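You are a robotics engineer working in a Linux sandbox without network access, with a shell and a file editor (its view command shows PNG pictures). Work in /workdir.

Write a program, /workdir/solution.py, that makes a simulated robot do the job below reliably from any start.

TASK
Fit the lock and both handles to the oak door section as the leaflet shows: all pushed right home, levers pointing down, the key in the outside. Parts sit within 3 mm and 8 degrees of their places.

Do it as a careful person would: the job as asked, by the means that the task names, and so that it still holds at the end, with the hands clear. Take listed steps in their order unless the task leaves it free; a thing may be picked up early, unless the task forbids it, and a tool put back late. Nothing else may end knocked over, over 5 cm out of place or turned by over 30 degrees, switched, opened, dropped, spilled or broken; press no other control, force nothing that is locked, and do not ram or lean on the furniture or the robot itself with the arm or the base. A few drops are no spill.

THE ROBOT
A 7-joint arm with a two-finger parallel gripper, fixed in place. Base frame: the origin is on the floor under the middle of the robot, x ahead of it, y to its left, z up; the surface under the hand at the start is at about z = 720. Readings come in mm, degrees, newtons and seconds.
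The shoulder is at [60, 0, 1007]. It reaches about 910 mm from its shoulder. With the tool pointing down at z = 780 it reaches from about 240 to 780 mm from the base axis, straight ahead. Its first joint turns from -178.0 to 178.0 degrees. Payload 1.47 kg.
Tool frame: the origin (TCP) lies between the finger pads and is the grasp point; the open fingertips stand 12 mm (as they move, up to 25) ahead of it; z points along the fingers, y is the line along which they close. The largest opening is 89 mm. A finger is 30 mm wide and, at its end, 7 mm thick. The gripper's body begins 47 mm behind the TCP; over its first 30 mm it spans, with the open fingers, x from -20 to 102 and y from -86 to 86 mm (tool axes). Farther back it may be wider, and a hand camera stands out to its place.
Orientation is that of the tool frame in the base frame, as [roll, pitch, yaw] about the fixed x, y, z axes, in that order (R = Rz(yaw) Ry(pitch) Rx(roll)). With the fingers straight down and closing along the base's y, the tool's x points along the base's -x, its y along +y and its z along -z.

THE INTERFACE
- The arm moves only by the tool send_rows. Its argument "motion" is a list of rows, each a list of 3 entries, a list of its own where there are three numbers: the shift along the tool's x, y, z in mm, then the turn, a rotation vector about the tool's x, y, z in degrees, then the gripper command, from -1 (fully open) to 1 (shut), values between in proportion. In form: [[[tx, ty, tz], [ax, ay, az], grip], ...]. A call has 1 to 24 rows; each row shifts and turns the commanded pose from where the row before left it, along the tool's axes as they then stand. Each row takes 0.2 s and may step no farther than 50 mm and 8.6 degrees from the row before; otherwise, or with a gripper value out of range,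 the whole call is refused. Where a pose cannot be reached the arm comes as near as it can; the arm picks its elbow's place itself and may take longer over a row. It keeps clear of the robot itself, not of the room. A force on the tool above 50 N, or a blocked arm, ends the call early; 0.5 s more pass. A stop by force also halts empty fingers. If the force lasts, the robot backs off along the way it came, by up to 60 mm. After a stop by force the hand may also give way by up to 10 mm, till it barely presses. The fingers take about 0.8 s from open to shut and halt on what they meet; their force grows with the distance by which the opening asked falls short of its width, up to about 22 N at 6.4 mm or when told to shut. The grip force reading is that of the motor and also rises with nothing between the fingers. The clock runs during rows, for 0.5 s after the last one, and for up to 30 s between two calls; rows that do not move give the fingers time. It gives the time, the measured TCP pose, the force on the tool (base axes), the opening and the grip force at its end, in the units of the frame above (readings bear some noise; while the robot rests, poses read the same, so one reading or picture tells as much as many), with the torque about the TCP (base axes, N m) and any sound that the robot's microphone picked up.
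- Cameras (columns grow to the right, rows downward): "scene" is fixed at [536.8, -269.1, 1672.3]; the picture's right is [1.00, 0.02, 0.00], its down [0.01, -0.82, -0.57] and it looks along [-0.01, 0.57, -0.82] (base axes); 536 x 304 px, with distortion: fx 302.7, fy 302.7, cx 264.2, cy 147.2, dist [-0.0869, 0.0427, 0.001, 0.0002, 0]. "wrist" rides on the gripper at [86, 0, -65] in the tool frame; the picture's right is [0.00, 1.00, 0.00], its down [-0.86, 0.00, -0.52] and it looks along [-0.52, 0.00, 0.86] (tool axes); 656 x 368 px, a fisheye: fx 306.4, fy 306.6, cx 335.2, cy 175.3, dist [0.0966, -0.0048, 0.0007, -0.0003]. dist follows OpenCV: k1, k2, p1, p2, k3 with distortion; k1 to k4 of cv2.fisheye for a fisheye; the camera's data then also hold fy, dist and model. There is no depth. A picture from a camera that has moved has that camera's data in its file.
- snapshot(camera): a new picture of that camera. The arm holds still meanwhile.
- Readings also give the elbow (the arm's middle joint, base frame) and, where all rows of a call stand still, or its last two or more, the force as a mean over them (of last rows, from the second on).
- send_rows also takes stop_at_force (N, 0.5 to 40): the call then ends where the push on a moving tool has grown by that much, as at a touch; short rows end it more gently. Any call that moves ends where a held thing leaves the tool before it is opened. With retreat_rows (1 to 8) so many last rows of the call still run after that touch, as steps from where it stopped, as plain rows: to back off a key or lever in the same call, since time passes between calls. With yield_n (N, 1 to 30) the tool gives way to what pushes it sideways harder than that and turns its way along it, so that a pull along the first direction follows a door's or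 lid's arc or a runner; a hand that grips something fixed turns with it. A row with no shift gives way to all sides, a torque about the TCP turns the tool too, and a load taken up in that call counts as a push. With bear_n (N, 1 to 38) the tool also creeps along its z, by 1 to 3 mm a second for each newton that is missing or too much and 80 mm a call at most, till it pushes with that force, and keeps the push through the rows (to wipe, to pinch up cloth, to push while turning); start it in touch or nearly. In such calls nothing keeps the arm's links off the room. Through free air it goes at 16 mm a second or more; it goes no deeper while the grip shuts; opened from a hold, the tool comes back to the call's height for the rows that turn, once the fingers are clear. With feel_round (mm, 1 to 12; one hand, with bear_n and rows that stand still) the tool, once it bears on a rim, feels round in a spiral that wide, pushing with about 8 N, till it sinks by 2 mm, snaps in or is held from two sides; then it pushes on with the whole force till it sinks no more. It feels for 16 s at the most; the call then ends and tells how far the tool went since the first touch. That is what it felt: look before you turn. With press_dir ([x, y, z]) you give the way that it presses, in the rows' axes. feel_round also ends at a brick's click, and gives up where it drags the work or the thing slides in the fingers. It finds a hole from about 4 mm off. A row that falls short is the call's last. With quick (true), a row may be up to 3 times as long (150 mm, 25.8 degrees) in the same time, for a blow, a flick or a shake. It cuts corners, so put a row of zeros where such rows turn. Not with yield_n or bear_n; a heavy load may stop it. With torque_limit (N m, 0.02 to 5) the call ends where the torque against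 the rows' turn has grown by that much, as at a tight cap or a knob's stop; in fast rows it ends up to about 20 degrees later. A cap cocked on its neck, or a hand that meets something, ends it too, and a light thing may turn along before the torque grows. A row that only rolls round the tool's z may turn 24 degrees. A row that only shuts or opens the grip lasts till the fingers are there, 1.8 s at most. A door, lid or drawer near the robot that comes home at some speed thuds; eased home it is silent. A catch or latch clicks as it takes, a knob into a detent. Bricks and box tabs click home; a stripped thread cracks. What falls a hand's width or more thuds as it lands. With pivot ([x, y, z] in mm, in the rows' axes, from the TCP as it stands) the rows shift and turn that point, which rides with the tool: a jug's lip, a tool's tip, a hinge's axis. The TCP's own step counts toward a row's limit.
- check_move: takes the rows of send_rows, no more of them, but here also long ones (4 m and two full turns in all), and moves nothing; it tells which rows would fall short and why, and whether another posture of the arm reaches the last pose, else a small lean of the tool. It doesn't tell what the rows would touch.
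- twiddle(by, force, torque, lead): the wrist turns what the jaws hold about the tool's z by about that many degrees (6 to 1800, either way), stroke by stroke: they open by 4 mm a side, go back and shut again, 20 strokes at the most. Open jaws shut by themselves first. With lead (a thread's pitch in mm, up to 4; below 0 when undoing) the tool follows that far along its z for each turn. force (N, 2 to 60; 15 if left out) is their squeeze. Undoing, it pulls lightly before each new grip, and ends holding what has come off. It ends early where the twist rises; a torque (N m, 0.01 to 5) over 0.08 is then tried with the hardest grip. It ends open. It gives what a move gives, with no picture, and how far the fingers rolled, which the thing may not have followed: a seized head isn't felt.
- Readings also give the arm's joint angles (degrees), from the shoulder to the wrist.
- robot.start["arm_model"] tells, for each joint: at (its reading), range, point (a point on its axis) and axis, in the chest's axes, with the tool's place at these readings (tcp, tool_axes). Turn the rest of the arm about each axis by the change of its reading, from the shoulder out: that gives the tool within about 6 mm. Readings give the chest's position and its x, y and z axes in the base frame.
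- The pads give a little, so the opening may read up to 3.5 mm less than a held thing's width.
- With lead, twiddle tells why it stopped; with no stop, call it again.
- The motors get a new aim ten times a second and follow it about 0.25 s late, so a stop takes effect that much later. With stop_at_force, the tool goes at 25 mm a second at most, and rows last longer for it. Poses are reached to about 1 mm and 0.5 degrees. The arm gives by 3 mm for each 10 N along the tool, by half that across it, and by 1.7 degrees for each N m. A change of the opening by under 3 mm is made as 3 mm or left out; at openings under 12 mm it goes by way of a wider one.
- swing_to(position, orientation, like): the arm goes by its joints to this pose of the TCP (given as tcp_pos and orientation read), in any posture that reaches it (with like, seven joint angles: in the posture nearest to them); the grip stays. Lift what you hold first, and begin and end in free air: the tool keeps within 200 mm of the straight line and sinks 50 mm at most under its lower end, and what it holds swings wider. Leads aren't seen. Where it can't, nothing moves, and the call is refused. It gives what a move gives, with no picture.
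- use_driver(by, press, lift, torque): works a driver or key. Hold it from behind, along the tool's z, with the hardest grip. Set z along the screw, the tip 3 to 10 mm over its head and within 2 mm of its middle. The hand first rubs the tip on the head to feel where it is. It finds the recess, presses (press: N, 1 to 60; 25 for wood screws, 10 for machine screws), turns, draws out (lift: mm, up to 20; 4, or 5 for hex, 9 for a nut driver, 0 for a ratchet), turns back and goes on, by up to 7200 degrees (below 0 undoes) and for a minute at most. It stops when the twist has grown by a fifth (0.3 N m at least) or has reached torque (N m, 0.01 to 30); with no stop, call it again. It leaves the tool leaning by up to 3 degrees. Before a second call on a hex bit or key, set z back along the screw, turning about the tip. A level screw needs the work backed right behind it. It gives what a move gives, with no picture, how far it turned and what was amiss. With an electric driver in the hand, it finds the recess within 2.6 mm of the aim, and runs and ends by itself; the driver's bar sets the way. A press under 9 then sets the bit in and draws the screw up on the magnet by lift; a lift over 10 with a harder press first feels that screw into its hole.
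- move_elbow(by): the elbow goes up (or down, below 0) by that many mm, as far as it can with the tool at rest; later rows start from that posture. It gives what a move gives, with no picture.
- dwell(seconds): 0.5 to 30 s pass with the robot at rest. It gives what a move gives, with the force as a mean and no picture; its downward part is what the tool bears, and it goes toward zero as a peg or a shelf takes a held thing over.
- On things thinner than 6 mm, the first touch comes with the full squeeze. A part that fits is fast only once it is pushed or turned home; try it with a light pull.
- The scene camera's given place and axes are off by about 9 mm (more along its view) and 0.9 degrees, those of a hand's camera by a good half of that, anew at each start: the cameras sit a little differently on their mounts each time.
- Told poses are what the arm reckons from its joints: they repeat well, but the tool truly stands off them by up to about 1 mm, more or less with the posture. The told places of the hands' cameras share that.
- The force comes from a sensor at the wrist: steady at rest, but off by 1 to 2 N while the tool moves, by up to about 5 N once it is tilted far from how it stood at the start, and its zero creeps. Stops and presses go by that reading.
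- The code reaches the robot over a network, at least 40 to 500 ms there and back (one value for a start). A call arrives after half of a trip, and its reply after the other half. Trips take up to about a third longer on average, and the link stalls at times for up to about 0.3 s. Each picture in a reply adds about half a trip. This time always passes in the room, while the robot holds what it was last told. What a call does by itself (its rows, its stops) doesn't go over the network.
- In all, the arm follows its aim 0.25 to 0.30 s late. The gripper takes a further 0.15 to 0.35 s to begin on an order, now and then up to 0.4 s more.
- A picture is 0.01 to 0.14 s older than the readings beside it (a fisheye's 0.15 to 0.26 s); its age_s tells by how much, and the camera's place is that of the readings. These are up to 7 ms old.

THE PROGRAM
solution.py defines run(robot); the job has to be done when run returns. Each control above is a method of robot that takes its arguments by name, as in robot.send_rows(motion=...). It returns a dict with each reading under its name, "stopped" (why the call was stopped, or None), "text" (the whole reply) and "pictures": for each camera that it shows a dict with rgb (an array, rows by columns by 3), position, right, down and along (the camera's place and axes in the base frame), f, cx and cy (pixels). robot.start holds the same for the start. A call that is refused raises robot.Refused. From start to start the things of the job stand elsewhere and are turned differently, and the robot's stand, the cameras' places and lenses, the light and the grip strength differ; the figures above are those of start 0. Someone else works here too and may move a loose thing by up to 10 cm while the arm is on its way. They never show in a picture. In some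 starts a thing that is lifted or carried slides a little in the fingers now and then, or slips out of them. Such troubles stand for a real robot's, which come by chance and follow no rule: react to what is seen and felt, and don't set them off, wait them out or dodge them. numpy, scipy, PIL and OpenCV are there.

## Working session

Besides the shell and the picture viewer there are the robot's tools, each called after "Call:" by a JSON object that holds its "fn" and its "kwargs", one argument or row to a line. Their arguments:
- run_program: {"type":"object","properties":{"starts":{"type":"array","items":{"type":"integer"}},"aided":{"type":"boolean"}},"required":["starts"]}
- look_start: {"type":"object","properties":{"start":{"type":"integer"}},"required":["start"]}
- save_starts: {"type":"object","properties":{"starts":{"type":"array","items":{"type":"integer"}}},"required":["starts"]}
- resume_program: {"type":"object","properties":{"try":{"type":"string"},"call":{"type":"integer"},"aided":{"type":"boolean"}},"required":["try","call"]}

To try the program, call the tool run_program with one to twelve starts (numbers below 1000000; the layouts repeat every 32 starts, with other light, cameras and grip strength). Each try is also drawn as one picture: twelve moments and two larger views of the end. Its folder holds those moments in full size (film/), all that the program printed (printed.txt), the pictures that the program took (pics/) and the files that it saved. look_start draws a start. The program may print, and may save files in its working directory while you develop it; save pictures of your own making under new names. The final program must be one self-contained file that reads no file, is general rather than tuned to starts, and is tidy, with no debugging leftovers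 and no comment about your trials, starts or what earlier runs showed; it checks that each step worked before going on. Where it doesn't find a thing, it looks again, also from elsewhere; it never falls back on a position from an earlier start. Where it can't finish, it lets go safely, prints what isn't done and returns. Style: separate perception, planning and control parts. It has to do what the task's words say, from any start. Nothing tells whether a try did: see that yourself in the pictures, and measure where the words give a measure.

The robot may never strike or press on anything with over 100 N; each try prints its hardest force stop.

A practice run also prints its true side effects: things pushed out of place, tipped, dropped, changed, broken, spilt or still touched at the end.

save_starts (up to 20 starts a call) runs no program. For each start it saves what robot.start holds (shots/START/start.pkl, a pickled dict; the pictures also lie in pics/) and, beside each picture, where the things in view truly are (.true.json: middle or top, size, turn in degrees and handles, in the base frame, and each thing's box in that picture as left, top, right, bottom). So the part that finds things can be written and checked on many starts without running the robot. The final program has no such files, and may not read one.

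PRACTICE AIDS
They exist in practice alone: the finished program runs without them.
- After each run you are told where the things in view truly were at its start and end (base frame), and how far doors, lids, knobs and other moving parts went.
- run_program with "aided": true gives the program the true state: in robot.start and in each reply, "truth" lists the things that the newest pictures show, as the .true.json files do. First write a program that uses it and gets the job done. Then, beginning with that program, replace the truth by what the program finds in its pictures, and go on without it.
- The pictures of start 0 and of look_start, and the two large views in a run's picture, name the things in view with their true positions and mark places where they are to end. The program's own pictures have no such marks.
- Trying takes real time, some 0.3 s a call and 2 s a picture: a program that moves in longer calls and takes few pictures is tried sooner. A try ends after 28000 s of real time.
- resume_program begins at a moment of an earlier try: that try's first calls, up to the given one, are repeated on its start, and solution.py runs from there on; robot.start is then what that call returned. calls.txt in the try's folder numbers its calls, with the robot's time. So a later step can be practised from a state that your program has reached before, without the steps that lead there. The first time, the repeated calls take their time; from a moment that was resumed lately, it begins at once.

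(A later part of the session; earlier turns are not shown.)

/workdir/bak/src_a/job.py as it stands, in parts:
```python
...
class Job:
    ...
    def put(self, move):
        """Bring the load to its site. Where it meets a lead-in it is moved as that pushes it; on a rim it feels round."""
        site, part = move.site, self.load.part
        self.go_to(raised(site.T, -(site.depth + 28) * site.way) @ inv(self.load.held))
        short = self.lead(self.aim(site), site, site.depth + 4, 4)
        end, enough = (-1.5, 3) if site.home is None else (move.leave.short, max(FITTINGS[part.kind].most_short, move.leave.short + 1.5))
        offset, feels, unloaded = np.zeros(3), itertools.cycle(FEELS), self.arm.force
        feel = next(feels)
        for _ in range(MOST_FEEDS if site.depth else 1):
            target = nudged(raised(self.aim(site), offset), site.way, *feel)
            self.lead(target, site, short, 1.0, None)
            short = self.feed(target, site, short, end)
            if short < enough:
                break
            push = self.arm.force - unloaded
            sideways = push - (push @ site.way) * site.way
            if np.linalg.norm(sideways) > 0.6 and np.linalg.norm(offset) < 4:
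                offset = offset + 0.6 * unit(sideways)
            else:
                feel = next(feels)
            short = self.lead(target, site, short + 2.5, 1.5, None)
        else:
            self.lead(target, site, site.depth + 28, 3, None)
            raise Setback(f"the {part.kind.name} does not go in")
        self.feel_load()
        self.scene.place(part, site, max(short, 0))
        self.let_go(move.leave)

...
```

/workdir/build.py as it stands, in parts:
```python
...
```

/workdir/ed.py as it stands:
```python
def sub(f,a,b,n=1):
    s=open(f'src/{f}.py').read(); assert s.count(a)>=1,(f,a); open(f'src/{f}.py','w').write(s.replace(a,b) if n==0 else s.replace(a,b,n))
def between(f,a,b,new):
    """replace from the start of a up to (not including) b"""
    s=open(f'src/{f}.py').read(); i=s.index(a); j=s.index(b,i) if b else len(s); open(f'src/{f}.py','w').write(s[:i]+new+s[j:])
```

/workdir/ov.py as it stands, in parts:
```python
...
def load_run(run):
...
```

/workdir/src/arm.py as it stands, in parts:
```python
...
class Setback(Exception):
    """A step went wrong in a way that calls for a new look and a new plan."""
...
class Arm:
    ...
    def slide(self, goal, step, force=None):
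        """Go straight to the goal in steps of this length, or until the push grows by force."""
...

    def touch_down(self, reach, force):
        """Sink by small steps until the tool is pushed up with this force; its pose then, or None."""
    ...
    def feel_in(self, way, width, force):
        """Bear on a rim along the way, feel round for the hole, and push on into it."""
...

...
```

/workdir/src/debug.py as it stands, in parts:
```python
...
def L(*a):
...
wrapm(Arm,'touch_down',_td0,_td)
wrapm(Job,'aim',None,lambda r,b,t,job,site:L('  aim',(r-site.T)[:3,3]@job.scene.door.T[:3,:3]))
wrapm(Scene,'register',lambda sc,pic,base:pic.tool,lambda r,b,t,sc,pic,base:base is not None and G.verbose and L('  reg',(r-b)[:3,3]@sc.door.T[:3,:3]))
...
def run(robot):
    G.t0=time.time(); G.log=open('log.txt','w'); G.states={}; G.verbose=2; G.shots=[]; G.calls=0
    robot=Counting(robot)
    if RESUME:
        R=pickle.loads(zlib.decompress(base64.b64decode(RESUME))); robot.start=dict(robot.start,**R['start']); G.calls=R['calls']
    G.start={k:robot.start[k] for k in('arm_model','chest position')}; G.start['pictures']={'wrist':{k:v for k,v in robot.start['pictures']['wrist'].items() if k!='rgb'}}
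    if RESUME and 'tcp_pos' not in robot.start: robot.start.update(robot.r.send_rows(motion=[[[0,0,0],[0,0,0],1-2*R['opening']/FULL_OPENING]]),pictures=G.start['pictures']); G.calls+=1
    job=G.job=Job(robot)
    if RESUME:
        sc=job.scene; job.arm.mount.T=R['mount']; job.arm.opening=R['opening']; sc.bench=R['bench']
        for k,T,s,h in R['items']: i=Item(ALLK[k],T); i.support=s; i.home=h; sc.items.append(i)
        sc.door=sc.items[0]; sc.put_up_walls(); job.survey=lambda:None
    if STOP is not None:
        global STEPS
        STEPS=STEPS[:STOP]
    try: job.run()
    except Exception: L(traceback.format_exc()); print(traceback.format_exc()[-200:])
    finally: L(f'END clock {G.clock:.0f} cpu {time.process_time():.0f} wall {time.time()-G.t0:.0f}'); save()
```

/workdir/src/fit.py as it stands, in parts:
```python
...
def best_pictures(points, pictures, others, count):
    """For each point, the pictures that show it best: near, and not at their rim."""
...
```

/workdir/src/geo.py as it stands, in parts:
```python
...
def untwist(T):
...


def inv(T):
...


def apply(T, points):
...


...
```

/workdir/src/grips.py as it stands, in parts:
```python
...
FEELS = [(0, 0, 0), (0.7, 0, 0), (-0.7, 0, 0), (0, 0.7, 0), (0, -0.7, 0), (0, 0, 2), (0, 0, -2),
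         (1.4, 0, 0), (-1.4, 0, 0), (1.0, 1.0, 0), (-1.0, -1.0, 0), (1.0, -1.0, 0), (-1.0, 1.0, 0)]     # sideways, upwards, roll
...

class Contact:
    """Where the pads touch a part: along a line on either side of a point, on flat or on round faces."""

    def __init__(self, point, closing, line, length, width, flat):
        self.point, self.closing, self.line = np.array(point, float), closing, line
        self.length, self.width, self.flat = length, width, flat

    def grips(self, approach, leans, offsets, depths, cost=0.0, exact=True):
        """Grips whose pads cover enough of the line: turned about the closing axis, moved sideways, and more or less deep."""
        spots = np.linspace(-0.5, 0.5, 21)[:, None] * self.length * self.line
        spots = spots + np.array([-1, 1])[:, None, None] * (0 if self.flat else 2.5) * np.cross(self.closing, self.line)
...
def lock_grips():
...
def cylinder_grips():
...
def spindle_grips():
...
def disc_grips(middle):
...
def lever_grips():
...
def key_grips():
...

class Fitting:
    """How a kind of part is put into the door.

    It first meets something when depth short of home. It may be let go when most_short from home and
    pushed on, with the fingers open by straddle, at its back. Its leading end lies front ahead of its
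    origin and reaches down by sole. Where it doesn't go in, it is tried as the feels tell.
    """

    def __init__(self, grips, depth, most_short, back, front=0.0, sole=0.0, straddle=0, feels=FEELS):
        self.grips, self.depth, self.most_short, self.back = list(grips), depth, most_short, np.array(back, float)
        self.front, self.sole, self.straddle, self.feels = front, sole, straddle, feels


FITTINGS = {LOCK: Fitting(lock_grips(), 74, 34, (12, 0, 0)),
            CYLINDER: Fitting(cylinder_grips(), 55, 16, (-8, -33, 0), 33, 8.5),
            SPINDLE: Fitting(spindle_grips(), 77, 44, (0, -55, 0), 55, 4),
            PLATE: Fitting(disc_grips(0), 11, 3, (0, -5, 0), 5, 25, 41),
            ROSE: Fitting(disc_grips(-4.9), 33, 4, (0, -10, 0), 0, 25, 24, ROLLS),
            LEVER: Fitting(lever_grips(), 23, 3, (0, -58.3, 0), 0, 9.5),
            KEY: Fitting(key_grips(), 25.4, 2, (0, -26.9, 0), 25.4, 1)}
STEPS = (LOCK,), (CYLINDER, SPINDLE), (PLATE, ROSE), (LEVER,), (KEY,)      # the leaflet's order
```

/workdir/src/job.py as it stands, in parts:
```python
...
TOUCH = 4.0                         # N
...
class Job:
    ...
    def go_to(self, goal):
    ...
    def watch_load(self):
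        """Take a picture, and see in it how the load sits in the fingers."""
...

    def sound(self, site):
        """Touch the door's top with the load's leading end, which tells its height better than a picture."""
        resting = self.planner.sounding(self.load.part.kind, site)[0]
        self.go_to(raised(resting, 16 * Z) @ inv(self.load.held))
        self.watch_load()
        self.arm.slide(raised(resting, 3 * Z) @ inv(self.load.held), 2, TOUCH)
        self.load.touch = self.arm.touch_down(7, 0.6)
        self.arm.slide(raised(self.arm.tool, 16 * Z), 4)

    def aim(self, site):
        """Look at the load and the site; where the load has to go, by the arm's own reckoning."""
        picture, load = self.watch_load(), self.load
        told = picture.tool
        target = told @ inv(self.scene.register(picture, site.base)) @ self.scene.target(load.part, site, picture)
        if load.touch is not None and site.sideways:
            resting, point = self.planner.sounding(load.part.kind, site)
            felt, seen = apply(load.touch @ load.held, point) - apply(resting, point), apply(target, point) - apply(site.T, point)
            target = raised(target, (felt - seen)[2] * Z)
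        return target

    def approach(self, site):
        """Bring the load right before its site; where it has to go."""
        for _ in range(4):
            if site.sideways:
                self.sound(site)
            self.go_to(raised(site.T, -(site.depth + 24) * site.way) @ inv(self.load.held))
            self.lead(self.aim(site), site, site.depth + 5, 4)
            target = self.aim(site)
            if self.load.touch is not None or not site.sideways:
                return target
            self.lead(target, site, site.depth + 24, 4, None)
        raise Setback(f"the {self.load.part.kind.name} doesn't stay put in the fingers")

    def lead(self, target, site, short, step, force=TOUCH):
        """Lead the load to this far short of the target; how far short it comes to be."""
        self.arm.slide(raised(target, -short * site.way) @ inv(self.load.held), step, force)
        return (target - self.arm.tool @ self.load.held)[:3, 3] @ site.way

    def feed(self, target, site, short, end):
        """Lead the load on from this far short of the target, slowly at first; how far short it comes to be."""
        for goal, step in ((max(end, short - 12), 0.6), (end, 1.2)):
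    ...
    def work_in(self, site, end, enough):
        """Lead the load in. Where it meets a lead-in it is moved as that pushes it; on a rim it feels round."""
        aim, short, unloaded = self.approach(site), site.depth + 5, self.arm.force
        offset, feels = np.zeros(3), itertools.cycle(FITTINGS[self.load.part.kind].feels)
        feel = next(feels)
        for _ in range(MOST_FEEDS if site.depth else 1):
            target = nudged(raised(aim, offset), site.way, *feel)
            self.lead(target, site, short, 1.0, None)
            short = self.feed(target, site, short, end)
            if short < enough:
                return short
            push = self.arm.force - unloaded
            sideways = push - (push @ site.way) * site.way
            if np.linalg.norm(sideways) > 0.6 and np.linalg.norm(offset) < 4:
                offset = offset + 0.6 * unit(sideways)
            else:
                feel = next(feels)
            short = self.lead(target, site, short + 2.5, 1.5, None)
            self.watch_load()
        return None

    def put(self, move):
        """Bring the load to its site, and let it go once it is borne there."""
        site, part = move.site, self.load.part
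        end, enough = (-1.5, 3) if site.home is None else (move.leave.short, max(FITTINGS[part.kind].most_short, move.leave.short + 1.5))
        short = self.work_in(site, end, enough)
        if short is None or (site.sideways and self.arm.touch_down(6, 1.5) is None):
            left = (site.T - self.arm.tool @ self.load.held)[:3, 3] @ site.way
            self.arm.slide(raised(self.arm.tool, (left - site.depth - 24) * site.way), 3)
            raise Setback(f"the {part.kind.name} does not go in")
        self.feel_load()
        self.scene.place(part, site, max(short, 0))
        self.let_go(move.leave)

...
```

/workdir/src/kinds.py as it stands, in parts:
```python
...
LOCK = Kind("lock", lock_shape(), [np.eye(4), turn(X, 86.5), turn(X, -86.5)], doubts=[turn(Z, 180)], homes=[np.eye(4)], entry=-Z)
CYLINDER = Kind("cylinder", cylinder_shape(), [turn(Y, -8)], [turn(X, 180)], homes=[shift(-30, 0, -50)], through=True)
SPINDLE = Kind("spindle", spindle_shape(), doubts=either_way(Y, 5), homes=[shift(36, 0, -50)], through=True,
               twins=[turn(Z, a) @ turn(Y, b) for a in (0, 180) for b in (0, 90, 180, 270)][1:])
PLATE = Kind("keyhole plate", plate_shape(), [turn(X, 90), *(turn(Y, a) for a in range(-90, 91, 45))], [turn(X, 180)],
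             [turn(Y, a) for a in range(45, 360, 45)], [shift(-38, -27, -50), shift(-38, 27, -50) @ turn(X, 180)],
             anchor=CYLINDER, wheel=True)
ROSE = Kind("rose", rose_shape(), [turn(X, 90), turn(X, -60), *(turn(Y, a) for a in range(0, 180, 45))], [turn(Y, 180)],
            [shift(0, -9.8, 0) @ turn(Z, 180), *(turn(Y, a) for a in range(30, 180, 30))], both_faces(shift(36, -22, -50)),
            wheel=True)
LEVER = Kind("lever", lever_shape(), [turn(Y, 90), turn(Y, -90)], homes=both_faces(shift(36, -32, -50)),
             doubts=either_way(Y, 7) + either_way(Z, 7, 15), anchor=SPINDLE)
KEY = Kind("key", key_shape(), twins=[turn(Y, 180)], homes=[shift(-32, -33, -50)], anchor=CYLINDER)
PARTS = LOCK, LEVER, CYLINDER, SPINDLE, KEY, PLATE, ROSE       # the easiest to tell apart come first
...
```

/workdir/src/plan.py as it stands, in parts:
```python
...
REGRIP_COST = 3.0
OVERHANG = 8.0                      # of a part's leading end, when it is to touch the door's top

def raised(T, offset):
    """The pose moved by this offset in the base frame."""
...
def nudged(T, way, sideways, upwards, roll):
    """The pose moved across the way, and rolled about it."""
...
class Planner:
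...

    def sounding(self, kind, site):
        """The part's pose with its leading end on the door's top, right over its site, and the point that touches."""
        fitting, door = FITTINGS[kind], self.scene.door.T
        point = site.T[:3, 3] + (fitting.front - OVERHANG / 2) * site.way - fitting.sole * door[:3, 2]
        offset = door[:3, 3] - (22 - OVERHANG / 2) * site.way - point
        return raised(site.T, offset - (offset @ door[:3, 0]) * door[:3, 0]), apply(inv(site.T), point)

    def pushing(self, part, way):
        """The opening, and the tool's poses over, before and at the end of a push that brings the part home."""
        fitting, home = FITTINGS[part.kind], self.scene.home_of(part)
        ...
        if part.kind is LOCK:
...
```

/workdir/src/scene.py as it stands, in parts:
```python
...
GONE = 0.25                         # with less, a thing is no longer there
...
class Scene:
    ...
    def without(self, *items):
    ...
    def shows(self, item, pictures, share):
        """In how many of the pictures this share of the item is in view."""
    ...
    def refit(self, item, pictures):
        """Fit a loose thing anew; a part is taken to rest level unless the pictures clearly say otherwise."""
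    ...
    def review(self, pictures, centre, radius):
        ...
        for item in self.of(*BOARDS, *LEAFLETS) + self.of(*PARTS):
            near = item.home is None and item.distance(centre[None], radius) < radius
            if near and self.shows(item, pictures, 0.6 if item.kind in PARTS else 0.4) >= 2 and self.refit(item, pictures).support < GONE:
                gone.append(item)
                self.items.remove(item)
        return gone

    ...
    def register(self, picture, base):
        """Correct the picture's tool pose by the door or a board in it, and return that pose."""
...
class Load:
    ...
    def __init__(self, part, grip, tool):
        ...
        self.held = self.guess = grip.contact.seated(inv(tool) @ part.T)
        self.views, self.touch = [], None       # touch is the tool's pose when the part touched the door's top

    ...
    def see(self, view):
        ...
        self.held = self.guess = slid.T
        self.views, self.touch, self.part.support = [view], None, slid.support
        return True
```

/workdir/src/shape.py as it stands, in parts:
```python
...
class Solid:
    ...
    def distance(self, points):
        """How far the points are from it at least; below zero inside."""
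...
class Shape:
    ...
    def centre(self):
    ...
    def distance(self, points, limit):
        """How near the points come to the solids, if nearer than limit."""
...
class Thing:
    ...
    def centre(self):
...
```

```bash
cd /workdir && cat > e2.py <<'EOF'
from ed import *
between('plan','    def sounding(','    def pushing','''    def soundings(self, kind, site):
        """Poses of the part with its leading end, or each peg in turn, on the door's top; with each, the point that touches."""
        fitting, door = FITTINGS[kind], self.scene.door.T
        up, across = door[:3, 2], np.cross(site.way, door[:3, 2])
        for side in (-1, 1) if fitting.pegs else (0,):
            foot = side * fitting.pegs * across - OVERHANG / 2 * site.way
            point = apply(inv(site.T), site.T[:3, 3] + fitting.front * site.way - fitting.sole * up + foot)
            T = nudged(site.T, site.way, 0, 0, 8 * side)
            yield raised(T, door[:3, 3] + (OVERHANG - 22) * site.way + foot - apply(T, point)), point

''')
sub('plan','OVERHANG = 8.0 ','OVERHANG = 6.0 ')
between('grips','class Fitting:','STEPS =','''class Fitting:
    """How a kind of part is put into the door.

    It first meets something when depth short of home. It may be let go when most_short from home and
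    pushed on, with the fingers open by straddle, at its back. Its leading end lies front ahead of its
    origin and reaches down by sole; if that end is a pair of pegs, they stand so far to either side.
    """

    def __init__(self, grips, depth, most_short, back, front=0.0, sole=0.0, straddle=0, pegs=0.0):
        self.grips, self.depth, self.most_short, self.back = list(grips), depth, most_short, np.array(back, float)
        self.front, self.sole, self.straddle, self.pegs = front, sole, straddle, pegs


FITTINGS = {LOCK: Fitting(lock_grips(), 74, 34, (12, 0, 0)),
            CYLINDER: Fitting(cylinder_grips(), 55, 16, (-8, -33, 0), 33, 8.5),
            SPINDLE: Fitting(spindle_grips(), 77, 44, (0, -55, 0), 55, 4),
            PLATE: Fitting(disc_grips(0), 11, 3, (0, -5, 0), 5, 25, 41),
            ROSE: Fitting(disc_grips(-4.9), 33, 4, (0, -10, 0), 12.5, 2.75, 24, 19.2),
            LEVER: Fitting(lever_grips(), 23, 3, (0, -58.3, 0), 0, 9.5),
            KEY: Fitting(key_grips(), 25.4, 2, (0, -26.9, 0), 25.4, 1)}
''')
between('grips','ROLLS =','\n\nclass Contact','')
sub('scene',"self.views, self.touch = [], None       # touch is the tool's pose when the part touched the door's top","self.views, self.touches = [], []       # a touch is the tool's pose when a point of the part met the door's top")
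sub('scene',"self.views, self.touch, self.part.support = [view], None, slid.support","self.views, self.touches, self.part.support = [view], [], slid.support")
between('job','    def sound(','    def lead(','''    def sound(self, site):
        """Touch the door's top with the load's leading end, which tells its height better than a picture."""
        load, touches = self.load, []
        for resting, point in self.planner.soundings(load.part.kind, site):
            if not touches:
                self.go_to(raised(resting, 16 * Z) @ inv(load.held))
                self.watch_load()
            self.arm.slide(raised(resting, 3 * Z) @ inv(load.held), 2, TOUCH)
            touches.append((self.arm.touch_down(8, 0.6), point))
            self.arm.slide(raised(self.arm.tool, 10 * Z), 4)
        load.touches = [] if any(tool is None for tool, _ in touches) else touches

    def aim(self, site):
        """Look at the load and the site; where the load has to go, by the arm's own reckoning."""
        picture, load = self.watch_load(), self.load
        told = picture.tool
        target = told @ inv(self.scene.register(picture, site.base)) @ self.scene.target(load.part, site, picture)
        if load.touches and site.sideways:
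            heights = [apply(inv(self.scene.door.T) @ tool @ load.held, point)[2] for tool, point in load.touches]
            roll = np.degrees((heights[0] - heights[-1]) / (2 * FITTINGS[load.part.kind].pegs or 1))
            target = nudged(target, site.way, 0, np.mean(heights) - (target - site.T)[2, 3], roll)
        return target

    def approach(self, site):
        """Bring the load right before its site; where it has to go."""
        for _ in range(4):
            if site.sideways:
                self.sound(site)
            self.go_to(raised(site.T, -(site.depth + 24) * site.way) @ inv(self.load.held))
            self.lead(self.aim(site), site, site.depth + 5, 4)
            target = self.aim(site)
            if self.load.touches or not site.sideways:
                return target
            self.lead(target, site, site.depth + 24, 4, None)
        raise Setback(f"the {self.load.part.kind.name} doesn't stay put in the fingers")

    def short_of(self, target, site):
        return (target - self.arm.tool @ self.load.held)[:3, 3] @ site.way

''')
sub('job',"        return (target - self.arm.tool @ self.load.held)[:3, 3] @ site.way\n\n    def feed","        return self.short_of(target, site)\n\n    def feed")
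sub('job',"itertools.cycle(FITTINGS[self.load.part.kind].feels)","itertools.cycle(FEELS)")
sub('job','''            if short < enough:
                return short
''','''            if enough <= short < 15 and FITTINGS[self.load.part.kind].pegs:
                self.arm.feel_in(site.way, 2, 10)
                short = self.short_of(target, site)
                return short if short < enough else None
            if short < enough:
                return short
''')
sub('job',"left = (site.T - self.arm.tool @ self.load.held)[:3, 3] @ site.way\n            self.arm.slide(raised(self.arm.tool, (left - site.depth - 24)","self.arm.slide(raised(self.arm.tool, (self.short_of(site.T, site) - site.depth - 24)")
sub('debug',"L('  aim',(r-site.T)[:3,3]@job.scene.door.T[:3,:3])","L('  aim',(r-site.T)[:3,3]@job.scene.door.T[:3,:3],untwist(inv(site.T)@r)[3:])")
sub('debug',"G.verbose=2","G.verbose=1")
EOF
python3 e2.py; export OMP_NUM_THREADS=1; python3 build.py dev run=024_start0 call=456
```

```text
(no output)
```

Call:
{"fn": "resume_program", "kwargs": {
  "try": "runs/024_start0",
  "call": 456,
  "aided": true
}}

```text
start 0: the program ran to its end; ended at 2654 s after 606 calls; force stops 0; side effects: none; picture: runs/028_start0/film.png
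truly, at the start (base frame, mm): sash lock middle [322.0, 627.0, 772.0], turned -58.0 degrees; square spindle middle [792.0, 146.0, 747.0], turned -42.0 degrees; lock cylinder middle [750.0, 84.0, 751.0], turned -42.0 degrees; lever rose middle [389.0, 368.0, 745.0], turned -162.0 degrees; keyhole plate middle [364.0, 541.0, 754.0], turned -58.0 degrees; steel lever middle [226.0, 367.0, 730.0], turned 128.0 degrees; lever rose middle [510.0, 235.0, 745.0], turned 64.0 degrees; keyhole plate middle [673.0, 125.0, 754.0], turned -42.0 degrees; steel lever middle [459.0, 165.0, 729.0], turned -4.0 degrees; door key middle [691.0, 36.0, 747.0], turned -42.0 degrees; lock board middle [323.0, 568.0, 752.0], turned -58.0 degrees
truly, at the end (base frame, mm): sash lock middle [477.0, 329.0, 879.0], turned -45.0 degrees; lock cylinder middle [450.0, 302.0, 860.0], turned -45.0 degrees; steel lever middle [226.0, 366.0, 730.0], turned 128.0 degrees; lever rose middle [517.0, 340.0, 860.0], turned -45.0 degrees; keyhole plate middle [470.0, 283.0, 859.0], turned -45.0 degrees; steel lever middle [544.0, 313.0, 804.0], turned -45.0 degrees; door key middle [690.0, 36.0, 747.0], turned -42.0 degrees; cylinder board middle [693.0, 81.0, 752.0], turned -42.0 degrees; leaflet middle [823.0, 335.0, 853.0], turned -45.0 degrees
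truly, parts that move: brown sample box lid flap turns from 90 (shut) to 0 (open) degrees: 0 at the start, 0 to 0 on the way, 0 at the end
Trying again: something is not where it was.
Trying again: something is not where it was.
Trying again: something is not where it was.
Trying again: something is not where it was.
Trying again: something is not where it was.
Trying again: something is not where it was.
Trying again: something is not where it was.
Trying again: something is not where it was.
Trying again: something is not where it was.
Trying again: something is not where it was.
Trying again: something is not where it was.
Trying again: something is not where it was.
Trying again: something is not where it was.
Trying again: something is not where it was.
```

```bash
cd /workdir && grep -v "reg \|confirm" runs/028_start0/log.txt | cut -c1-220 | head -130
```

```text
[456] == rose at [-42. -90.  26.] clock 0 cpu 2 wall 0
[464]  review 3 lever 0.44 d1.9/0 rose 0.42 d1.4/11 1s
[464]  plan HOME0 c2.4 take 24/35 0.8 leave 0/-80 0.9 sh1 3s
[475]  held 0.50 w49.5 [ 0.1  0.3 -0.1  0.3 -0.  -0.1] err [-0.5  0.1 -0.3] 
[477]  held 0.45 w49.5 [-0.   0.1  0.1  0.1  0.   0.1] err [-1.   0.2 -0.7] 
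[477]  picked F [ 0.4 -0.4 -1.4]
[477]  carry HOME0 c0.7 take - leave 0/-80 0.7 sh0
[480]  held 0.53 w49.5 [-0.   0.1  0.1  0.1 -0.  -0.1] err [ 0.2  1.  -0.3] 
[494]   touch 0.6 3.30 
[509]   touch 0.6 3.50 
[512]  held 0.58 w49.5 [ 0.  -0.1 -0.   0.   0.  -0. ] err [ 0.   0.2 -0.6] 
[512]   aim [ 0.1  0.4 -0.3] [-0.1 -0.1 -0. ]
[514]  held 0.57 w49.5 [ 0.  -0.1 -0.  -0.3  0.   0.2] err [-0.1  0.5 -0.4] 
[514]   aim [-0.2  0.3 -0.2] [-0.1 -0.  -0. ]
[516]   lead 26.0 -> 25.1 F [ 0.3 -0.7 -1.1] off [-0.2  0.3 -0.2]
[517]   lead 0.0 -> 12.0 F [ 0.4 -1.1 -1.3] off [-0.2  0.3 -0.2]
[518]    stop: row 2: it sank and bears again, or is held from two sides; the commanded pose is now the measured one F [ 0.9 -1.3 -0.8] []
[521]   touch 1.5 0.30 
[525]  push rose 10
[537]  inspect 2 lock0 0.64 -0.1(0.7) keyhol0 0.61 -3.2(-3.5) spindl0 0.50 0.2(0.0) rose0 0.68 0.5(0.9) PROUD ['keyhole plate'] LOST [] 1s
[537]  push keyhole plate 12
[549]  inspect 2 lock0 0.63 -0.3(0.7) keyhol0 0.56 -0.0(0.0) cylind0 0.58 -0.0(-0.1) spindl0 0.51 -0.0(0.0) rose0 0.67 0.6(0.9) PROUD [] LOST [] 1s
[549] == rose at [-34.  90.  28.] clock 1202 cpu 9 wall 132
[556]  review 3 lever 0.27 d3.4/11 rose 0.53 d3.6/3 1s
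[556]  plan HOME1 c1.8 take 11/148 0.0 leave 10/92 1.1 sh1 3s
[567]  held 0.58 w50.5 [ 0.  -0.1 -0.4  0.2 -0.  -0. ] err [ 0.   0.  -0.3] 
[569]  held 0.56 w50.5 [-0.  0.  0.  0. -0. -0.] err [-0.4 -0.2 -0.3] 
[569]  picked F [ 0.6 -0.4 -1.4]
[569]  carry HOME1 c1.0 take - leave 10/92 0.9 sh0
[571]  held 0.62 w50.5 [ 0.   0.2 -0.1 -0.4  0.  -0.2] err [ 0.1 -0.3 -0.2] 
[585]   touch 0.6 3.30 
[597]   touch 0.6 2.40 
[600]  held 0.62 w50.5 [ 0.  -0.1  0.   0.  -0.   0.2] err [-0.7 -0.3 -0.5] 
[600]   aim [ 0.  -0.3  0.1] [ 0.1 -0.8  0. ]
[602]  held 0.60 w50.5 [-0.  -0.   0.  -0.   0.   0.1] err [ 0.   0.2 -0.5] 
[602]   aim [ 0.2 -0.1  0.1] [ 0.  -0.9 -0.1]
[605]   lead 0.0 -> 0.3 F [-0.4  1.9 -4. ] off [ 0.2 -0.1  0.1]
[610]   touch 1.5 0.10 
[614]  push rose 10
[626]  inspect 2 lock0 0.63 -0.0(0.7) cylind0 0.60 -0.1(-0.1) spindl0 0.51 0.1(0.0) rose1 0.61 0.2(-0.6) keyhol1 0.55 -0.1(0.2) PROUD [] LOST [] 1s
[626] == lever at [-129. -103.    9.] clock 1332 cpu 15 wall 230
[634]  review 3 lever 0.44 d0.5/0 1s
[634]  plan st[-139. -335.  124.] c7.2 take 38/-113 1.2 leave 52/31 0.0 sh0 1s
[641]  review 2 cylind 0.51 d0.3/0 0s
[652]  held 0.37 w18.8 [-0.2  0.6 -0.6 -0.1 -0.2 -0.1] err [-0.6 -0.3  1.4] 
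[654]  held 0.50 w18.8 [-0.1 -0.  -0.3 -0.1  0.2  0. ] err [ 0.1 -1.   1. ] 
[654]  picked F [ 0.1 -0.9 -2.5]
[654]  carry st[-139. -335.  123.] c1.4 take - leave 52/31 0.1 sh0
[658]  held 0.55 w18.8 [-0.5 -0.   0.1 -0.   0.   0.6] err [-0.6  0.8  0.1] 
[658]   aim [-0.4 -0.3 -0.2] [-0. -0.  0.]
[660]  held 0.61 w18.8 [-0. -0.  0.  0. -0. -0.] err [-0.4  0.2 -0. ] 
[660]   aim [-0.6 -0.  -0.6] [-0.1 -0.   0.2]
[661]   lead 63.0 -> 63.9 F [-0.3 -0.6 -2. ] off [-0.6 -0.  -0.6]
[664]   lead -1.5 -> 1.2 F [-0.1 -0.6 -0.3] off [-0.6 -0.  -0.6]
[668] == lever at [-133. -306.   72.] clock 1443 cpu 18 wall 308
[678]  review 3 cylind 0.64 d0.5/0 lever 0.56 d0.5/0 1s
[678]  plan HOME0 c0.0 take 0/120 0.0 leave 0/-77 0.0 sh0 1s
[689]  held 0.48 w18.8 [-0.3 -0.4 -0.  -0.2 -0.   0.2] err [-0.3  1.5  1.1] 
[691]  held 0.55 w18.8 [-0.   0.1 -0.   0.1  0.2 -0. ] err [-0.3  0.7  0.9] 
[691]  picked F [ 0.1 -0.4 -2.9]
[691]  carry HOME0 c0.0 take - leave 0/-77 0.0 sh0
[695]  held 0.56 w18.8 [ 0.1 -0.   0.1 -0.1 -0.  -0. ] err [-0.8 -1.3  1.4] 
[710]   touch 0.6 3.60 
[713]  held 0.34 w18.8 [ 0. -0.  0. -0.  0. -0.] err [-0.6 -1.   1.9] 
[713]   anchor [-0.3 -0.   0. ]
[713]   aim [-0.1  0.1  0.2] [0.3 0.1 0.1]
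[715]  held 0.37 w18.8 [ 0.1  0.   0.   0.   0.  -0.1] err [-0.3 -1.3  1. ] 
[715]   anchor [-0.2  0.   0. ]
[715]   aim [-0.1  0.2  0.2] [ 0.2 -0.   0.1]
[717]   lead 16.0 -> 15.1 F [-0.1 -0.7 -2.6] off [-0.1  0.2  0.2]
[718]   lead 0.0 -> 0.5 F [ 0.1 -1.1 -3.1] off [-0.1  0.2  0.2]
[724]   touch 1.5 1.60 
[728]  push lever 10
[740]  inspect 2 lock0 0.63 -0.3(0.7) keyhol0 0.56 -0.2(0.0) cylind0 0.58 -0.1(0.6) lever0 0.57 -0.6(3.2) rose0 0.63 0.5(0.9) PROUD [] LOST [] 1s
[740] == lever at [-154.  203.    9.] clock 1579 cpu 23 wall 429
[748]  review 3 lock b 0.63 d2.8/0 lever 0.42 d3.5/10 1s
[748]  plan st[-165. -258.  123.] c6.9 take 29/-24 0.1 leave 59/-93 0.8 sh0 1s
[756]  review 2  0s
[762]  review 5 key 0.75 d1.4/0 0s
[762]  found cylind 0.64 [ -23. -328.   32.] 2s
[762] SETBACK something is not where it was
[762] == lever at [-151.  204.   11.] clock 1651 cpu 28 wall 482
[771]  review 3 lock b 0.63 d0.2/0 lever 0.42 d0.2/0 1s
[771]  plan st[-127. -335.  123.] c6.9 take 29/-23 0.1 leave 59/47 0.8 sh0 1s
[779]  review 2  0s
[785]  review 5 key 0.74 d0.3/0 0s
[785]  found cylind 0.67 [ -22. -328.   31.] 2s
[785] SETBACK something is not where it was
[785] == lever at [-151.  204.   11.] clock 1729 cpu 32 wall 539
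[794]  review 3 lock b 0.62 d0.4/0 lever 0.41 d0.2/0 1s
[794]  plan st[-127. -335.  123.] c6.9 take 28/-24 0.0 leave 59/46 0.8 sh0 1s
[802]  review 2  0s
[808]  review 5 key 0.75 d0.2/1 0s
[808]  found cylind 0.67 [ -22. -328.   32.] 1s
[808] SETBACK something is not where it was
[808] == lever at [-151.  204.   11.] clock 1806 cpu 36 wall 595
[817]  review 3 lock b 0.64 d0.2/0 lever 0.41 d0.1/0 1s
[817]  plan st[-127. -335.  123.] c6.9 take 29/-24 0.1 leave 59/46 0.8 sh0 1s
[825]  review 2  0s
[831]  review 5 key 0.74 d0.2/0 0s
[831]  found cylind 0.67 [ -22. -328.   32.] 1s
[831] SETBACK something is not where it was
[831] == lever at [-151.  204.   11.] clock 1883 cpu 40 wall 650
[840]  review 3 lock b 0.63 d0.2/0 lever 0.44 d0.2/0 1s
[840]  plan st[-127. -335.  123.] c6.9 take 29/-24 0.1 leave 59/46 0.8 sh0 1s
[848]  review 2  0s
[854]  review 5 key 0.74 d0.3/0 0s
[854]  found cylind 0.66 [ -22. -328.   32.] 1s
[854] SETBACK something is not where it was
[854] == lever at [-151.  204.   11.] clock 1960 cpu 44 wall 704
[863]  review 3 lock b 0.62 d0.1/0 lever 0.41 d0.1/0 1s
[863]  plan st[-127. -335.  123.] c6.9 take 29/-24 0.1 leave 59/46 0.8 sh0 1s
[871]  review 2  0s
[877]  review 5 key 0.74 d0.2/0 0s
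[877]  found cylind 0.67 [ -22. -328.   31.] 1s
[877] SETBACK something is not where it was
[877] == lever at [-151.  204.   11.] clock 2037 cpu 48 wall 759
[886]  review 3 lock b 0.64 d0.2/0 lever 0.42 d0.1/0 1s
[886]  plan st[-127. -335.  122.] c6.9 take 29/-24 0.1 leave 59/46 0.8 sh0 1s
[894]  review 2  0s
[900]  review 5 key 0.75 d0.4/0 0s
[900]  found cylind 0.68 [ -22. -328.   32.] 1s
[900] SETBACK something is not where it was
[900] == lever at [-151.  204.   10.] clock 2113 cpu 52 wall 813
[909]  review 3 lock b 0.64 d0.4/0 lever 0.41 d0.1/0 1s
[909]  plan st[-127. -336.  123.] c7.0 take 29/-24 0.1 leave 59/46 0.8 sh0 1s
[917]  review 2  0s
[923]  review 5 key 0.75 d0.6/0 0s
[923]  found cylind 0.67 [ -23. -328.   32.] 1s
[923] SETBACK something is not where it was
```

```bash
cd /workdir && cat > e2.py <<'EOF'
from ed import *
sub('scene','''            near = item.home is None and item.distance(centre[None], radius) < radius
            if near and self.shows(item, pictures, 0.6 if item.kind in PARTS else 0.4) >= 2 and self.refit(item, pictures).support < GONE:
''','''            near = item.home is None and item.distance(centre[None], radius) < radius
            views = best_pictures(item.centre[None], pictures, self.without(item), 8)[0] if near else []
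            if self.shows(item, views, 0.6 if item.kind in PARTS else 0.4) >= 2 and self.refit(item, views).support < GONE:
''')
EOF
python3 e2.py; export OMP_NUM_THREADS=1; python3 build.py dev run=028_start0 call=740; head -3 runs/028_start0/calls.txt | cut -c1-150; wc -l runs/028_start0/calls.txt
```

```text
1 5.5 s send_rows
2 8.3 s send_rows
3 8.4 s snapshot
1062 runs/028_start0/calls.txt
```

Call:
{"fn": "resume_program", "kwargs": {
  "try": "runs/028_start0",
  "call": 740,
  "aided": true
}}

```text
start 0: the program ran to its end; ended at 2138 s after 249 calls; force stops 0; side effects: none; picture: runs/029_start0/film.png
truly, at the start (base frame, mm): sash lock middle [322.0, 627.0, 772.0], turned -58.0 degrees; square spindle middle [792.0, 146.0, 747.0], turned -42.0 degrees; lock cylinder middle [750.0, 84.0, 751.0], turned -42.0 degrees; lever rose middle [389.0, 368.0, 745.0], turned -162.0 degrees; keyhole plate middle [364.0, 541.0, 754.0], turned -58.0 degrees; steel lever middle [226.0, 367.0, 730.0], turned 128.0 degrees; lever rose middle [510.0, 235.0, 745.0], turned 64.0 degrees; keyhole plate middle [673.0, 125.0, 754.0], turned -42.0 degrees; steel lever middle [459.0, 165.0, 729.0], turned -4.0 degrees; door key middle [691.0, 36.0, 747.0], turned -42.0 degrees; lock board middle [323.0, 568.0, 752.0], turned -58.0 degrees
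truly, at the end (base frame, mm): sash lock middle [477.0, 329.0, 879.0], turned -45.0 degrees; square spindle middle [505.0, 352.0, 860.0], turned -44.0 degrees; lock cylinder middle [450.0, 302.0, 860.0], turned -45.0 degrees; lever rose middle [488.0, 369.0, 860.0], turned 135.0 degrees; keyhole plate middle [431.0, 322.0, 859.0], turned 135.0 degrees; steel lever middle [431.0, 424.0, 756.0], turned -42.0 degrees; lever rose middle [517.0, 340.0, 860.0], turned -45.0 degrees; keyhole plate middle [470.0, 283.0, 859.0], turned -45.0 degrees; steel lever middle [545.0, 314.0, 804.0], turned -45.0 degrees; door key middle [478.0, 282.0, 859.0], turned -45.0 degrees; lock board middle [323.0, 568.0, 752.0], turned -58.0 degrees; leaflet middle [823.0, 335.0, 853.0], turned -45.0 degrees
truly, parts that move: brown sample box lid flap turns from 90 (shut) to 0 (open) degrees: 0 at the start, 0 to 0 on the way, 0 at the end
```

```bash
cd /workdir && grep -v "confirm" runs/029_start0/log.txt | cut -c1-220 | head -130
```

```text
[740] == lever at [-154.  203.    9.] clock 0 cpu 2 wall 0
[748]  review 3 lever 0.43 d3.5/10 1s
[748]  plan st[-11. 236. 120.] c6.6 take 35/-22 0.6 leave 52/42 0.0 sh0 1s
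[754]  review 2 lock b 0.63 d2.4/0 lever 0.37 d0.6/1 1s
[766]  held 0.48 w18.8 [ 0.4 -0.4  0.6 -0.  -0.2 -0.5] err [1.9 0.3 1.1] 
[768]  held 0.47 w18.8 [ 0.3  0.1 -0.2  0.1 -0.1 -0.3] err [1.6 0.4 1.7] 
[768]  picked F [-0.2 -0.6 -3.3]
[768]  carry st[-11. 236. 123.] c1.7 take - leave 52/42 0.4 sh0
[771]  held 0.56 w18.8 [-0.5  0.5 -0.8 -0.3  0.1  0.4] err [-1.4 -1.   1. ] 
[771]   reg [0.3 0.5 0.6]
[771]   aim [-0.2 -0.4 -0.5] [-0.   0.1  0. ]
[773]  held 0.60 w18.8 [-0.3  0.5 -0.8 -0.3 -0.   0. ] err [-0.7 -0.5  0.8] 
[773]   reg [0.1 0.9 0.7]
[773]   aim [-0.1 -0.7 -0.7] [-0.1  0.1  0.1]
[775]   lead 51.0 -> 49.2 F [-0.4 -0.1 -2.8] off [-0.1 -0.7 -0.7]
[777]   lead -1.5 -> 1.2 F [-1.6 -0.3  0.9] off [-0.1 -0.7 -0.7]
[781] == lever at [-37. 250.  72.] clock 1691 cpu 7 wall 81
[791]  review 3 lock b 0.62 d0.5/0 lever 0.58 d0.4/0 1s
[791]  plan HOME1 c0.0 take 0/130 0.0 leave 0/89 0.0 sh0 1s
[802]  held 0.48 w18.8 [-0.1 -0.4 -0.1 -0.4  0.  -0.1] err [-1.4  0.3  1.1] 
[804]  held 0.48 w18.8 [ 0.   0.3  0.1  0.4  0.  -0. ] err [-0.7  0.2  0.9] 
[804]  picked F [-0.2  0.  -2.9]
[804]  carry HOME1 c0.0 take - leave 0/89 0.0 sh0
[806]  held 0.56 w18.8 [-0.  -0.1  0.1 -0.   0.   0. ] err [-0.4  0.4  0.9] 
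[816]   touch 0.6 1.80 
[819]  held 0.35 w18.8 [ 0.  -0.1  0.2  0.1 -0.  -0. ] err [-0.   1.2  1.3] 
[819]   reg [ 0.1 -0.1  0.6]
[819]   anchor [0.6 0.  0. ]
[819]   aim [0.7 0.1 0.1] [ 0.2 -0.   0.2]
[821]  held 0.34 w18.8 [-0.  -0.1  0.1  0.  -0.  -0. ] err [-0.1  1.3  1.4] 
[821]   reg [-0.1  0.1  0.5]
[821]   anchor [0.4 0.  0. ]
[821]   aim [ 0.5 -0.1  0.2] [ 0.1 -0.1  0. ]
[823]   lead 16.0 -> 25.6 F [-0.2  1.5 -2.4] off [ 0.5 -0.1  0.2]
[825]  held 0.36 w18.8 [-0.  -0.8  0.3 -0.6  0.   0. ] err [0.3 3.4 1.3] 
[827]   lead 16.2 -> 26.2 F [-0.1  1.3 -2.3] off [-0.2 -0.1  0.2]
[829]  held 0.38 w18.8 [ 0.  -0.1  0.1  0.1  0.1 -0. ] err [0.4 3.3 1.6] 
[831]   lead 16.2 -> 25.9 F [ 0.1  1.3 -2.4] off [ 1.2 -0.1  0.2]
[833]  held 0.39 w18.8 [-0.7 -0.1 -0.1 -0.2 -0.1  0.7] err [0.5 2.9 2.1] 
[835]   lead 16.0 -> 15.2 F [-0.2  0.4 -1.2] off [ 0.5 -0.1  0.9]
[836]   lead 0.0 -> 2.1 F [ 0.3  1.6 -1.3] off [ 0.5 -0.1  0.9]
[841]   touch 1.5 0.80 
[845]  push lever 10
[849]   reg [-0.6  0.2  1. ]
[857]   reg [-0.6 -0.1  0.4]
[857]   reg [0.1 0.3 0.7]
[857]  inspect 2 lock0 0.64 0.1(0.7) cylind0 0.58 -0.1(-0.1) lever1 0.52 -0.4(0.3) rose1 0.59 0.4(-0.6) keyhol1 0.58 -0.2(0.2) PROUD [] LOST [] 1s
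[857] == key at [ -56. -357.   28.] clock 1832 cpu 13 wall 213
[867]  review 3 cylind 0.63 d0.3/0 key 0.71 d1.2/0 0s
[867]  plan HOME0 c0.4 take 0/-44 0.3 leave 0/-77 0.2 sh0 0s
[879]  held 0.47 w24.8 [-0.2  0.1 -0.3 -0.  -0.  -0. ] err [-1.   0.3 -0.3] 
[881]  held 0.50 w24.8 [-0.   0.3 -0.3 -0.3 -0.  -0. ] err [-0.4  0.6 -0.1] 
[881]  picked F [-0.2  0.2 -1.3]
[881]  carry HOME0 c0.0 take - leave 1/-77 0.0 sh0
[883]  held 0.53 w24.8 [-0.   0.1 -0.1 -0.  -0.  -0. ] err [-0.3  0.6 -0.3] 
[898]   touch 0.6 3.80 
[901]  held 0.49 w24.8 [-0.  -0.1  0.   0.3 -0.  -0. ] err [-0.5  1.  -0.6] 
[901]   reg [-0.1 -0.2  1. ]
[901]   anchor [-0.  -0.1 -0. ]
[901]   aim [ 0.   0.2 -0.7] [0.2 0.1 0.1]
[903]  held 0.45 w24.8 [-0.  -0.   0.  -0.1 -0.   0. ] err [0.1 0.7 0. ] 
[903]   reg [ 0.3 -0.3  0.8]
[903]   anchor [ 0.2 -0.1  0. ]
[903]   aim [-0.1  0.2 -0.7] [ 0.2  0.1 -0. ]
[906]   lead 0.0 -> 0.4 F [ 0.2  0.5 -2.2] off [-0.1  0.2 -0.7]
[910]   touch 1.5 0.90 
[914]  push key 10
[918]   reg [ 0.2 -0.4  0.4]
[926]   reg [0.5 0.2 0.5]
[926]   reg [-0.2 -0.   0.6]
[926]  inspect 2 lock0 0.62 -0.3(0.7) keyhol0 0.47 -0.7(-0.7) cylind0 0.47 0.4(0.6) key0 0.67 -0.3(-0.3) lever0 0.45 -14.5(-10.2) rose0 0.65 0.3(0.9) PROUD ['lever'] LOST [] 1s
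[926]  push lever 12
[928]   reg [-0.6  0.   0.9]
[937]   reg [-0.4  0.3  0.2]
[937]   reg [-0.4 -0.2  0.8]
[937]  inspect 2 lock0 0.63 -0.2(0.7) keyhol0 0.50 -0.8(-0.7) key0 0.68 -0.2(-0.3) lever0 0.53 -0.3(1.8) rose0 0.63 0.5(0.9) PROUD [] LOST [] 1s
[946]   reg [-0.2  0.4  0.1]
[946]   reg [-0.8 -0.1  0.6]
[946]   reg [-0.5  0.1  0.7]
[946]   reg [0.1 0.1 0.6]
[946]  inspect 4 lock0 0.66 -0.3(0.7) keyhol0 0.49 -0.6(-0.7) cylind0 0.57 0.4(0.6) key0 0.68 -0.2(-0.3) lever0 0.54 -0.4(1.8) lever1 0.43 -14.6(-11.0) rose0 0.60 0.4(0.9) rose1 0.59 0.1(-0.6) keyhol1 0.61 -0.5(-1.2) PRO
[946]  push lever 12
[948]   reg [-0.   0.1  1. ]
[964]   reg [-0.2  0.3  0.3]
[964]   reg [-0.3  0.1  0.8]
[964]   reg [-0.4 -0.1  0.6]
[964]   reg [-0.   0.1  0.6]
[964]  inspect 4 lock0 0.66 -0.3(0.7) keyhol0 0.49 -0.6(-0.7) cylind0 0.60 0.3(0.6) key0 0.67 -0.1(-0.3) lever0 0.42 -14.2(-10.9) lever1 0.36 -1.5(3.8) rose0 0.53 -0.0(-0.5) rose1 0.55 0.1(-0.6) keyhol1 0.60 -0.5(-1.2) P
[964]  push lever 25
[967]   reg [-0.4  0.1  1. ]
[970]    stop: None F [ 5.3 -5.3  0.6] ['heard: thud']
[972]  push lever 25
[975]   reg [-0.2 -0.1  1.1]
[989]   reg [0.3 0.2 0.5]
[989]   reg [-0.9 -0.1  0.7]
[989]   reg [-0.6 -0.1  0.9]
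[989]   reg [-0.  -0.2  0.8]
[989]  inspect 4 lock0 0.65 -0.3(0.7) keyhol0 0.47 -0.5(0.0) cylind0 0.59 0.4(0.6) key0 0.68 -0.2(0.4) lever0 0.55 -1.0(3.2) lever1 0.13 -1.0(-39.3) rose0 0.62 0.5(0.9) rose1 0.63 0.2(-0.6) keyhol1 0.60 -0.7(-1.2) PROUD 
[989] END clock 2138 cpu 28 wall 513
```

```bash
cd /workdir && cat > tt.py <<'EOF'
# truth of named things in the door frame through a run
from ov import *
run=sys.argv[1]; D=load_run(run); names=sys.argv[2].split(','); last={}
door=[s for s in D['shots'] if s['state']['items']][-1]['state']['items'][0][1]
for s in D['shots']:
    out=[]
    for t in s['truth']:
        if any(n in t['name'] for n in names):
            c=apply(inv(door),t['centre'])
            if np.abs(c).max()<140:
                key=(t['name'],c[1]>0 and 'spindle' not in t['name'] and 'cyl' not in t['name']); v=(tuple(c.round(1)),t.get('turn'),tuple(t.get('size',())))
                if last.get(key)!=v: last[key]=v; out.append(f"{t['name'][-7:]} {c.round(1)} {t.get('turn')} {t.get('size')}")
    if out: print(s['call'],' | '.join(out))
EOF
export OMP_NUM_THREADS=1; python3 tt.py 028_start0 "spindle,steel" | tail -12; python3 tt.py 029_start0 "spindle,steel"
```

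```text
459 spindle [ 36.1   0.  -50.4] None [110.0, 8.0, 8.0]
654 l lever [-129.9 -102.8 -135.3] None [58.0, 19.0, 124.0]
695 l lever [  1.5 -44.6 -28.4] None [58.0, 19.0, 124.0]
713 l lever [  37.  -108.1 -104.4] None [58.0, 19.0, 124.0]
715 l lever [  36.9  -88.3 -103.4] None [58.0, 19.0, 124.0]
732 spindle [ 36.1   2.9 -50.4] None [110.0, 8.0, 8.0] | l lever [  36.2  -57.9 -106.4] None [58.0, 19.0, 124.0]
743 spindle [ 36.1   2.9 -50.4] None [110.0, 8.0, 8.0] | l lever [  36.2  -57.9 -106.4] None [58.0, 19.0, 124.0]
806 l lever [ -0.   44.5 -28.4] None [58.0, 19.0, 124.0]
819 l lever [  35.9  107.5 -104.4] None [58.0, 19.0, 124.0]
821 l lever [  35.9   87.7 -104.4] None [58.0, 19.0, 124.0]
825 l lever [  36.6   87.  -103.4] None [58.0, 19.0, 124.0]
829 spindle [ 36.8   2.2 -50.4] None [110.0, 8.0, 8.0] | l lever [  35.9   86.3 -103.4] None [58.0, 19.0, 124.0]
833 spindle [ 36.1   1.5 -50.4] None [110.0, 8.0, 8.0] | l lever [  37.3   86.3 -104.4] None [58.0, 19.0, 124.0] | l lever [  36.9  -58.7 -106.4] None [58.0, 19.0, 124.0]
849 spindle [ 36.8 -10.6 -50.4] None [110.0, 8.0, 8.0] | l lever [  36.7   60.1 -103.4] None [58.0, 19.0, 124.0] | l lever [  36.2  -72.1 -105.4] None [58.0, 19.0, 124.0]
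855 spindle [ 36.1 -11.3 -50.4] None [110.0, 8.0, 8.0] | l lever [  36.    60.8 -102.4] None [58.0, 19.0, 124.0] | l lever [  36.9  -71.4 -106.4] None [58.0, 19.0, 124.0]
918 l lever [  36.    59.4 -103.4] None [58.0, 19.0, 124.0]
935 spindle [ 36.1   2.9 -50.4] None [110.0, 8.0, 8.0] | l lever [  35.9   72.2 -105.4] None [58.0, 19.0, 124.0] | l lever [  37.6  -59.4 -103.4] None [58.0, 19.0, 124.0]
957 spindle [ 36.8 -10.6 -50.4] None [110.0, 8.0, 8.0] | l lever [  35.3   57.3 -106.4] None [58.0, 19.0, 124.0] | l lever [  39.   -72.1 -106.4] None [58.0, 19.0, 124.0]
975 spindle [ 36.1  -2.8 -50.4] None [110.0, 8.0, 8.0] | l lever [  37.6  -57.9 -106.4] None [58.0, 19.0, 124.0]
```

```bash
cd /workdir && export OMP_NUM_THREADS=1; python3 -c "
import pickle
D=pickle.load(open('runs/029_start0/dev.pkl','rb')); print([s['call'] for s in D['shots']]); print(D['shots'][20]['truth'][:2])"; python3 ov.py 029_start0 821 833 854 857 plain=1
```

```text
[743, 745, 748, 751, 754, 759, 761, 763, 766, 768, 771, 773, 786, 788, 791, 795, 797, 799, 802, 804, 806, 819, 821, 825, 829, 833, 849, 855, 857, 861, 864, 867, 872, 874, 876, 879, 881, 883, 901, 903, 918, 924, 926, 928, 935, 937, 939, 941, 944, 946, 948, 957, 959, 962, 964, 967, 975, 982, 984, 987, 989]
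[{'name': 'sash lock', 'centre': [477.0, 329.0, 879.0], 'size': [22.0, 190.0, 86.0], 'yaw': -45.0, 'tilt': 0, 'foot_top_z': [836.0, 922.0]}, {'name': 'square spindle', 'centre': [501.0, 356.0, 860.0], 'size': [110.0, 8.0, 8.0], 'yaw': -46.0, 'tilt': 2, 'foot_top_z': [854.0, 866.0]}]Traceback (most recent call last):
  File "/workdir/ov.py", line 24, in <module>
    p,sc,part,s=shot(run,D,c,kw.get('after','1')=='1')
                ~~~~^^^^^^^^^^^^^^^^^^^^^^^^^^^^^^^^^^
  File "/workdir/ov.py", line 9, in shot
    k=[s['call'] for s in D['shots']].index(call); s=D['shots'][k]
ValueError: 854 is not in list
```

```bash
cd /workdir && export OMP_NUM_THREADS=1; sed -i "s/(tuple(c.round(1)),t.get('turn'),tuple(t.get('size',())))/(tuple(c.round(1)),t['yaw'],t['tilt'],tuple(t['foot_top_z']))/; s/{t.get('turn')} {t.get('size')}/y{t['yaw']:.0f} t{t['tilt']} {t['foot_top_z']}/" tt.py; python3 tt.py 028_start0 "spindle,steel" | tail -5; python3 tt.py 029_start0 "spindle,steel"; python3 ov.py 029_start0 821 833 855 857 plain=1
```

```text
695 l lever [  1.5 -44.6 -28.4] y-45 t0 [820.0, 945.0]
713 l lever [  37.  -108.1 -104.4] y-45 t0 [744.0, 869.0]
715 l lever [  36.9  -88.3 -103.4] y-45 t0 [744.0, 869.0]
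732 spindle [ 36.1   2.9 -50.4] y-45 t2 [854.0, 866.0] | l lever [  36.2  -57.9 -106.4] y-45 t4 [740.0, 868.0]
738 spindle [ 36.1   2.9 -50.4] y-46 t2 [854.0, 866.0]
743 spindle [ 36.1   2.9 -50.4] y-46 t2 [854.0, 866.0] | l lever [  36.2  -57.9 -106.4] y-45 t4 [740.0, 868.0]
806 l lever [ -0.   44.5 -28.4] y135 t0 [819.0, 944.0]
819 l lever [  35.9  107.5 -104.4] y135 t1 [743.0, 869.0]
821 l lever [  35.9   87.7 -104.4] y135 t1 [744.0, 869.0]
825 spindle [ 36.1   2.9 -50.4] y-45 t3 [854.0, 866.0] | l lever [  36.6   87.  -103.4] y135 t1 [744.0, 869.0]
829 spindle [ 36.8   2.2 -50.4] y-45 t3 [854.0, 866.0] | l lever [  35.9   86.3 -103.4] y135 t1 [744.0, 869.0]
833 spindle [ 36.1   1.5 -50.4] y-45 t3 [854.0, 866.0] | l lever [  37.3   86.3 -104.4] y135 t1 [743.0, 869.0] | l lever [  36.9  -58.7 -106.4] y-45 t4 [740.0, 868.0]
849 spindle [ 36.8 -10.6 -50.4] y-45 t1 [855.0, 865.0] | l lever [  36.7   60.1 -103.4] y134 t2 [744.0, 870.0] | l lever [  36.2  -72.1 -105.4] y-45 t2 [742.0, 869.0]
855 spindle [ 36.1 -11.3 -50.4] y-45 t2 [854.0, 865.0] | l lever [  36.    60.8 -102.4] y135 t1 [745.0, 870.0] | l lever [  36.9  -71.4 -106.4] y-44 t3 [741.0, 868.0]
918 l lever [  36.    59.4 -103.4] y135 t2 [744.0, 871.0]
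935 spindle [ 36.1   2.9 -50.4] y-44 t0 [856.0, 864.0] | l lever [  35.9   72.2 -105.4] y135 t4 [741.0, 869.0] | l lever [  37.6  -59.4 -103.4] y-44 t1 [744.0, 869.0]
957 spindle [ 36.8 -10.6 -50.4] y-44 t2 [854.0, 865.0] | l lever [  35.3   57.3 -106.4] y135 t10 [738.0, 871.0] | l lever [  39.   -72.1 -106.4] y-43 t3 [741.0, 868.0]
975 spindle [ 36.1  -2.8 -50.4] y-44 t3 [853.0, 866.0] | l lever [  37.6  -57.9 -106.4] y-45 t4 [740.0, 868.0]
```

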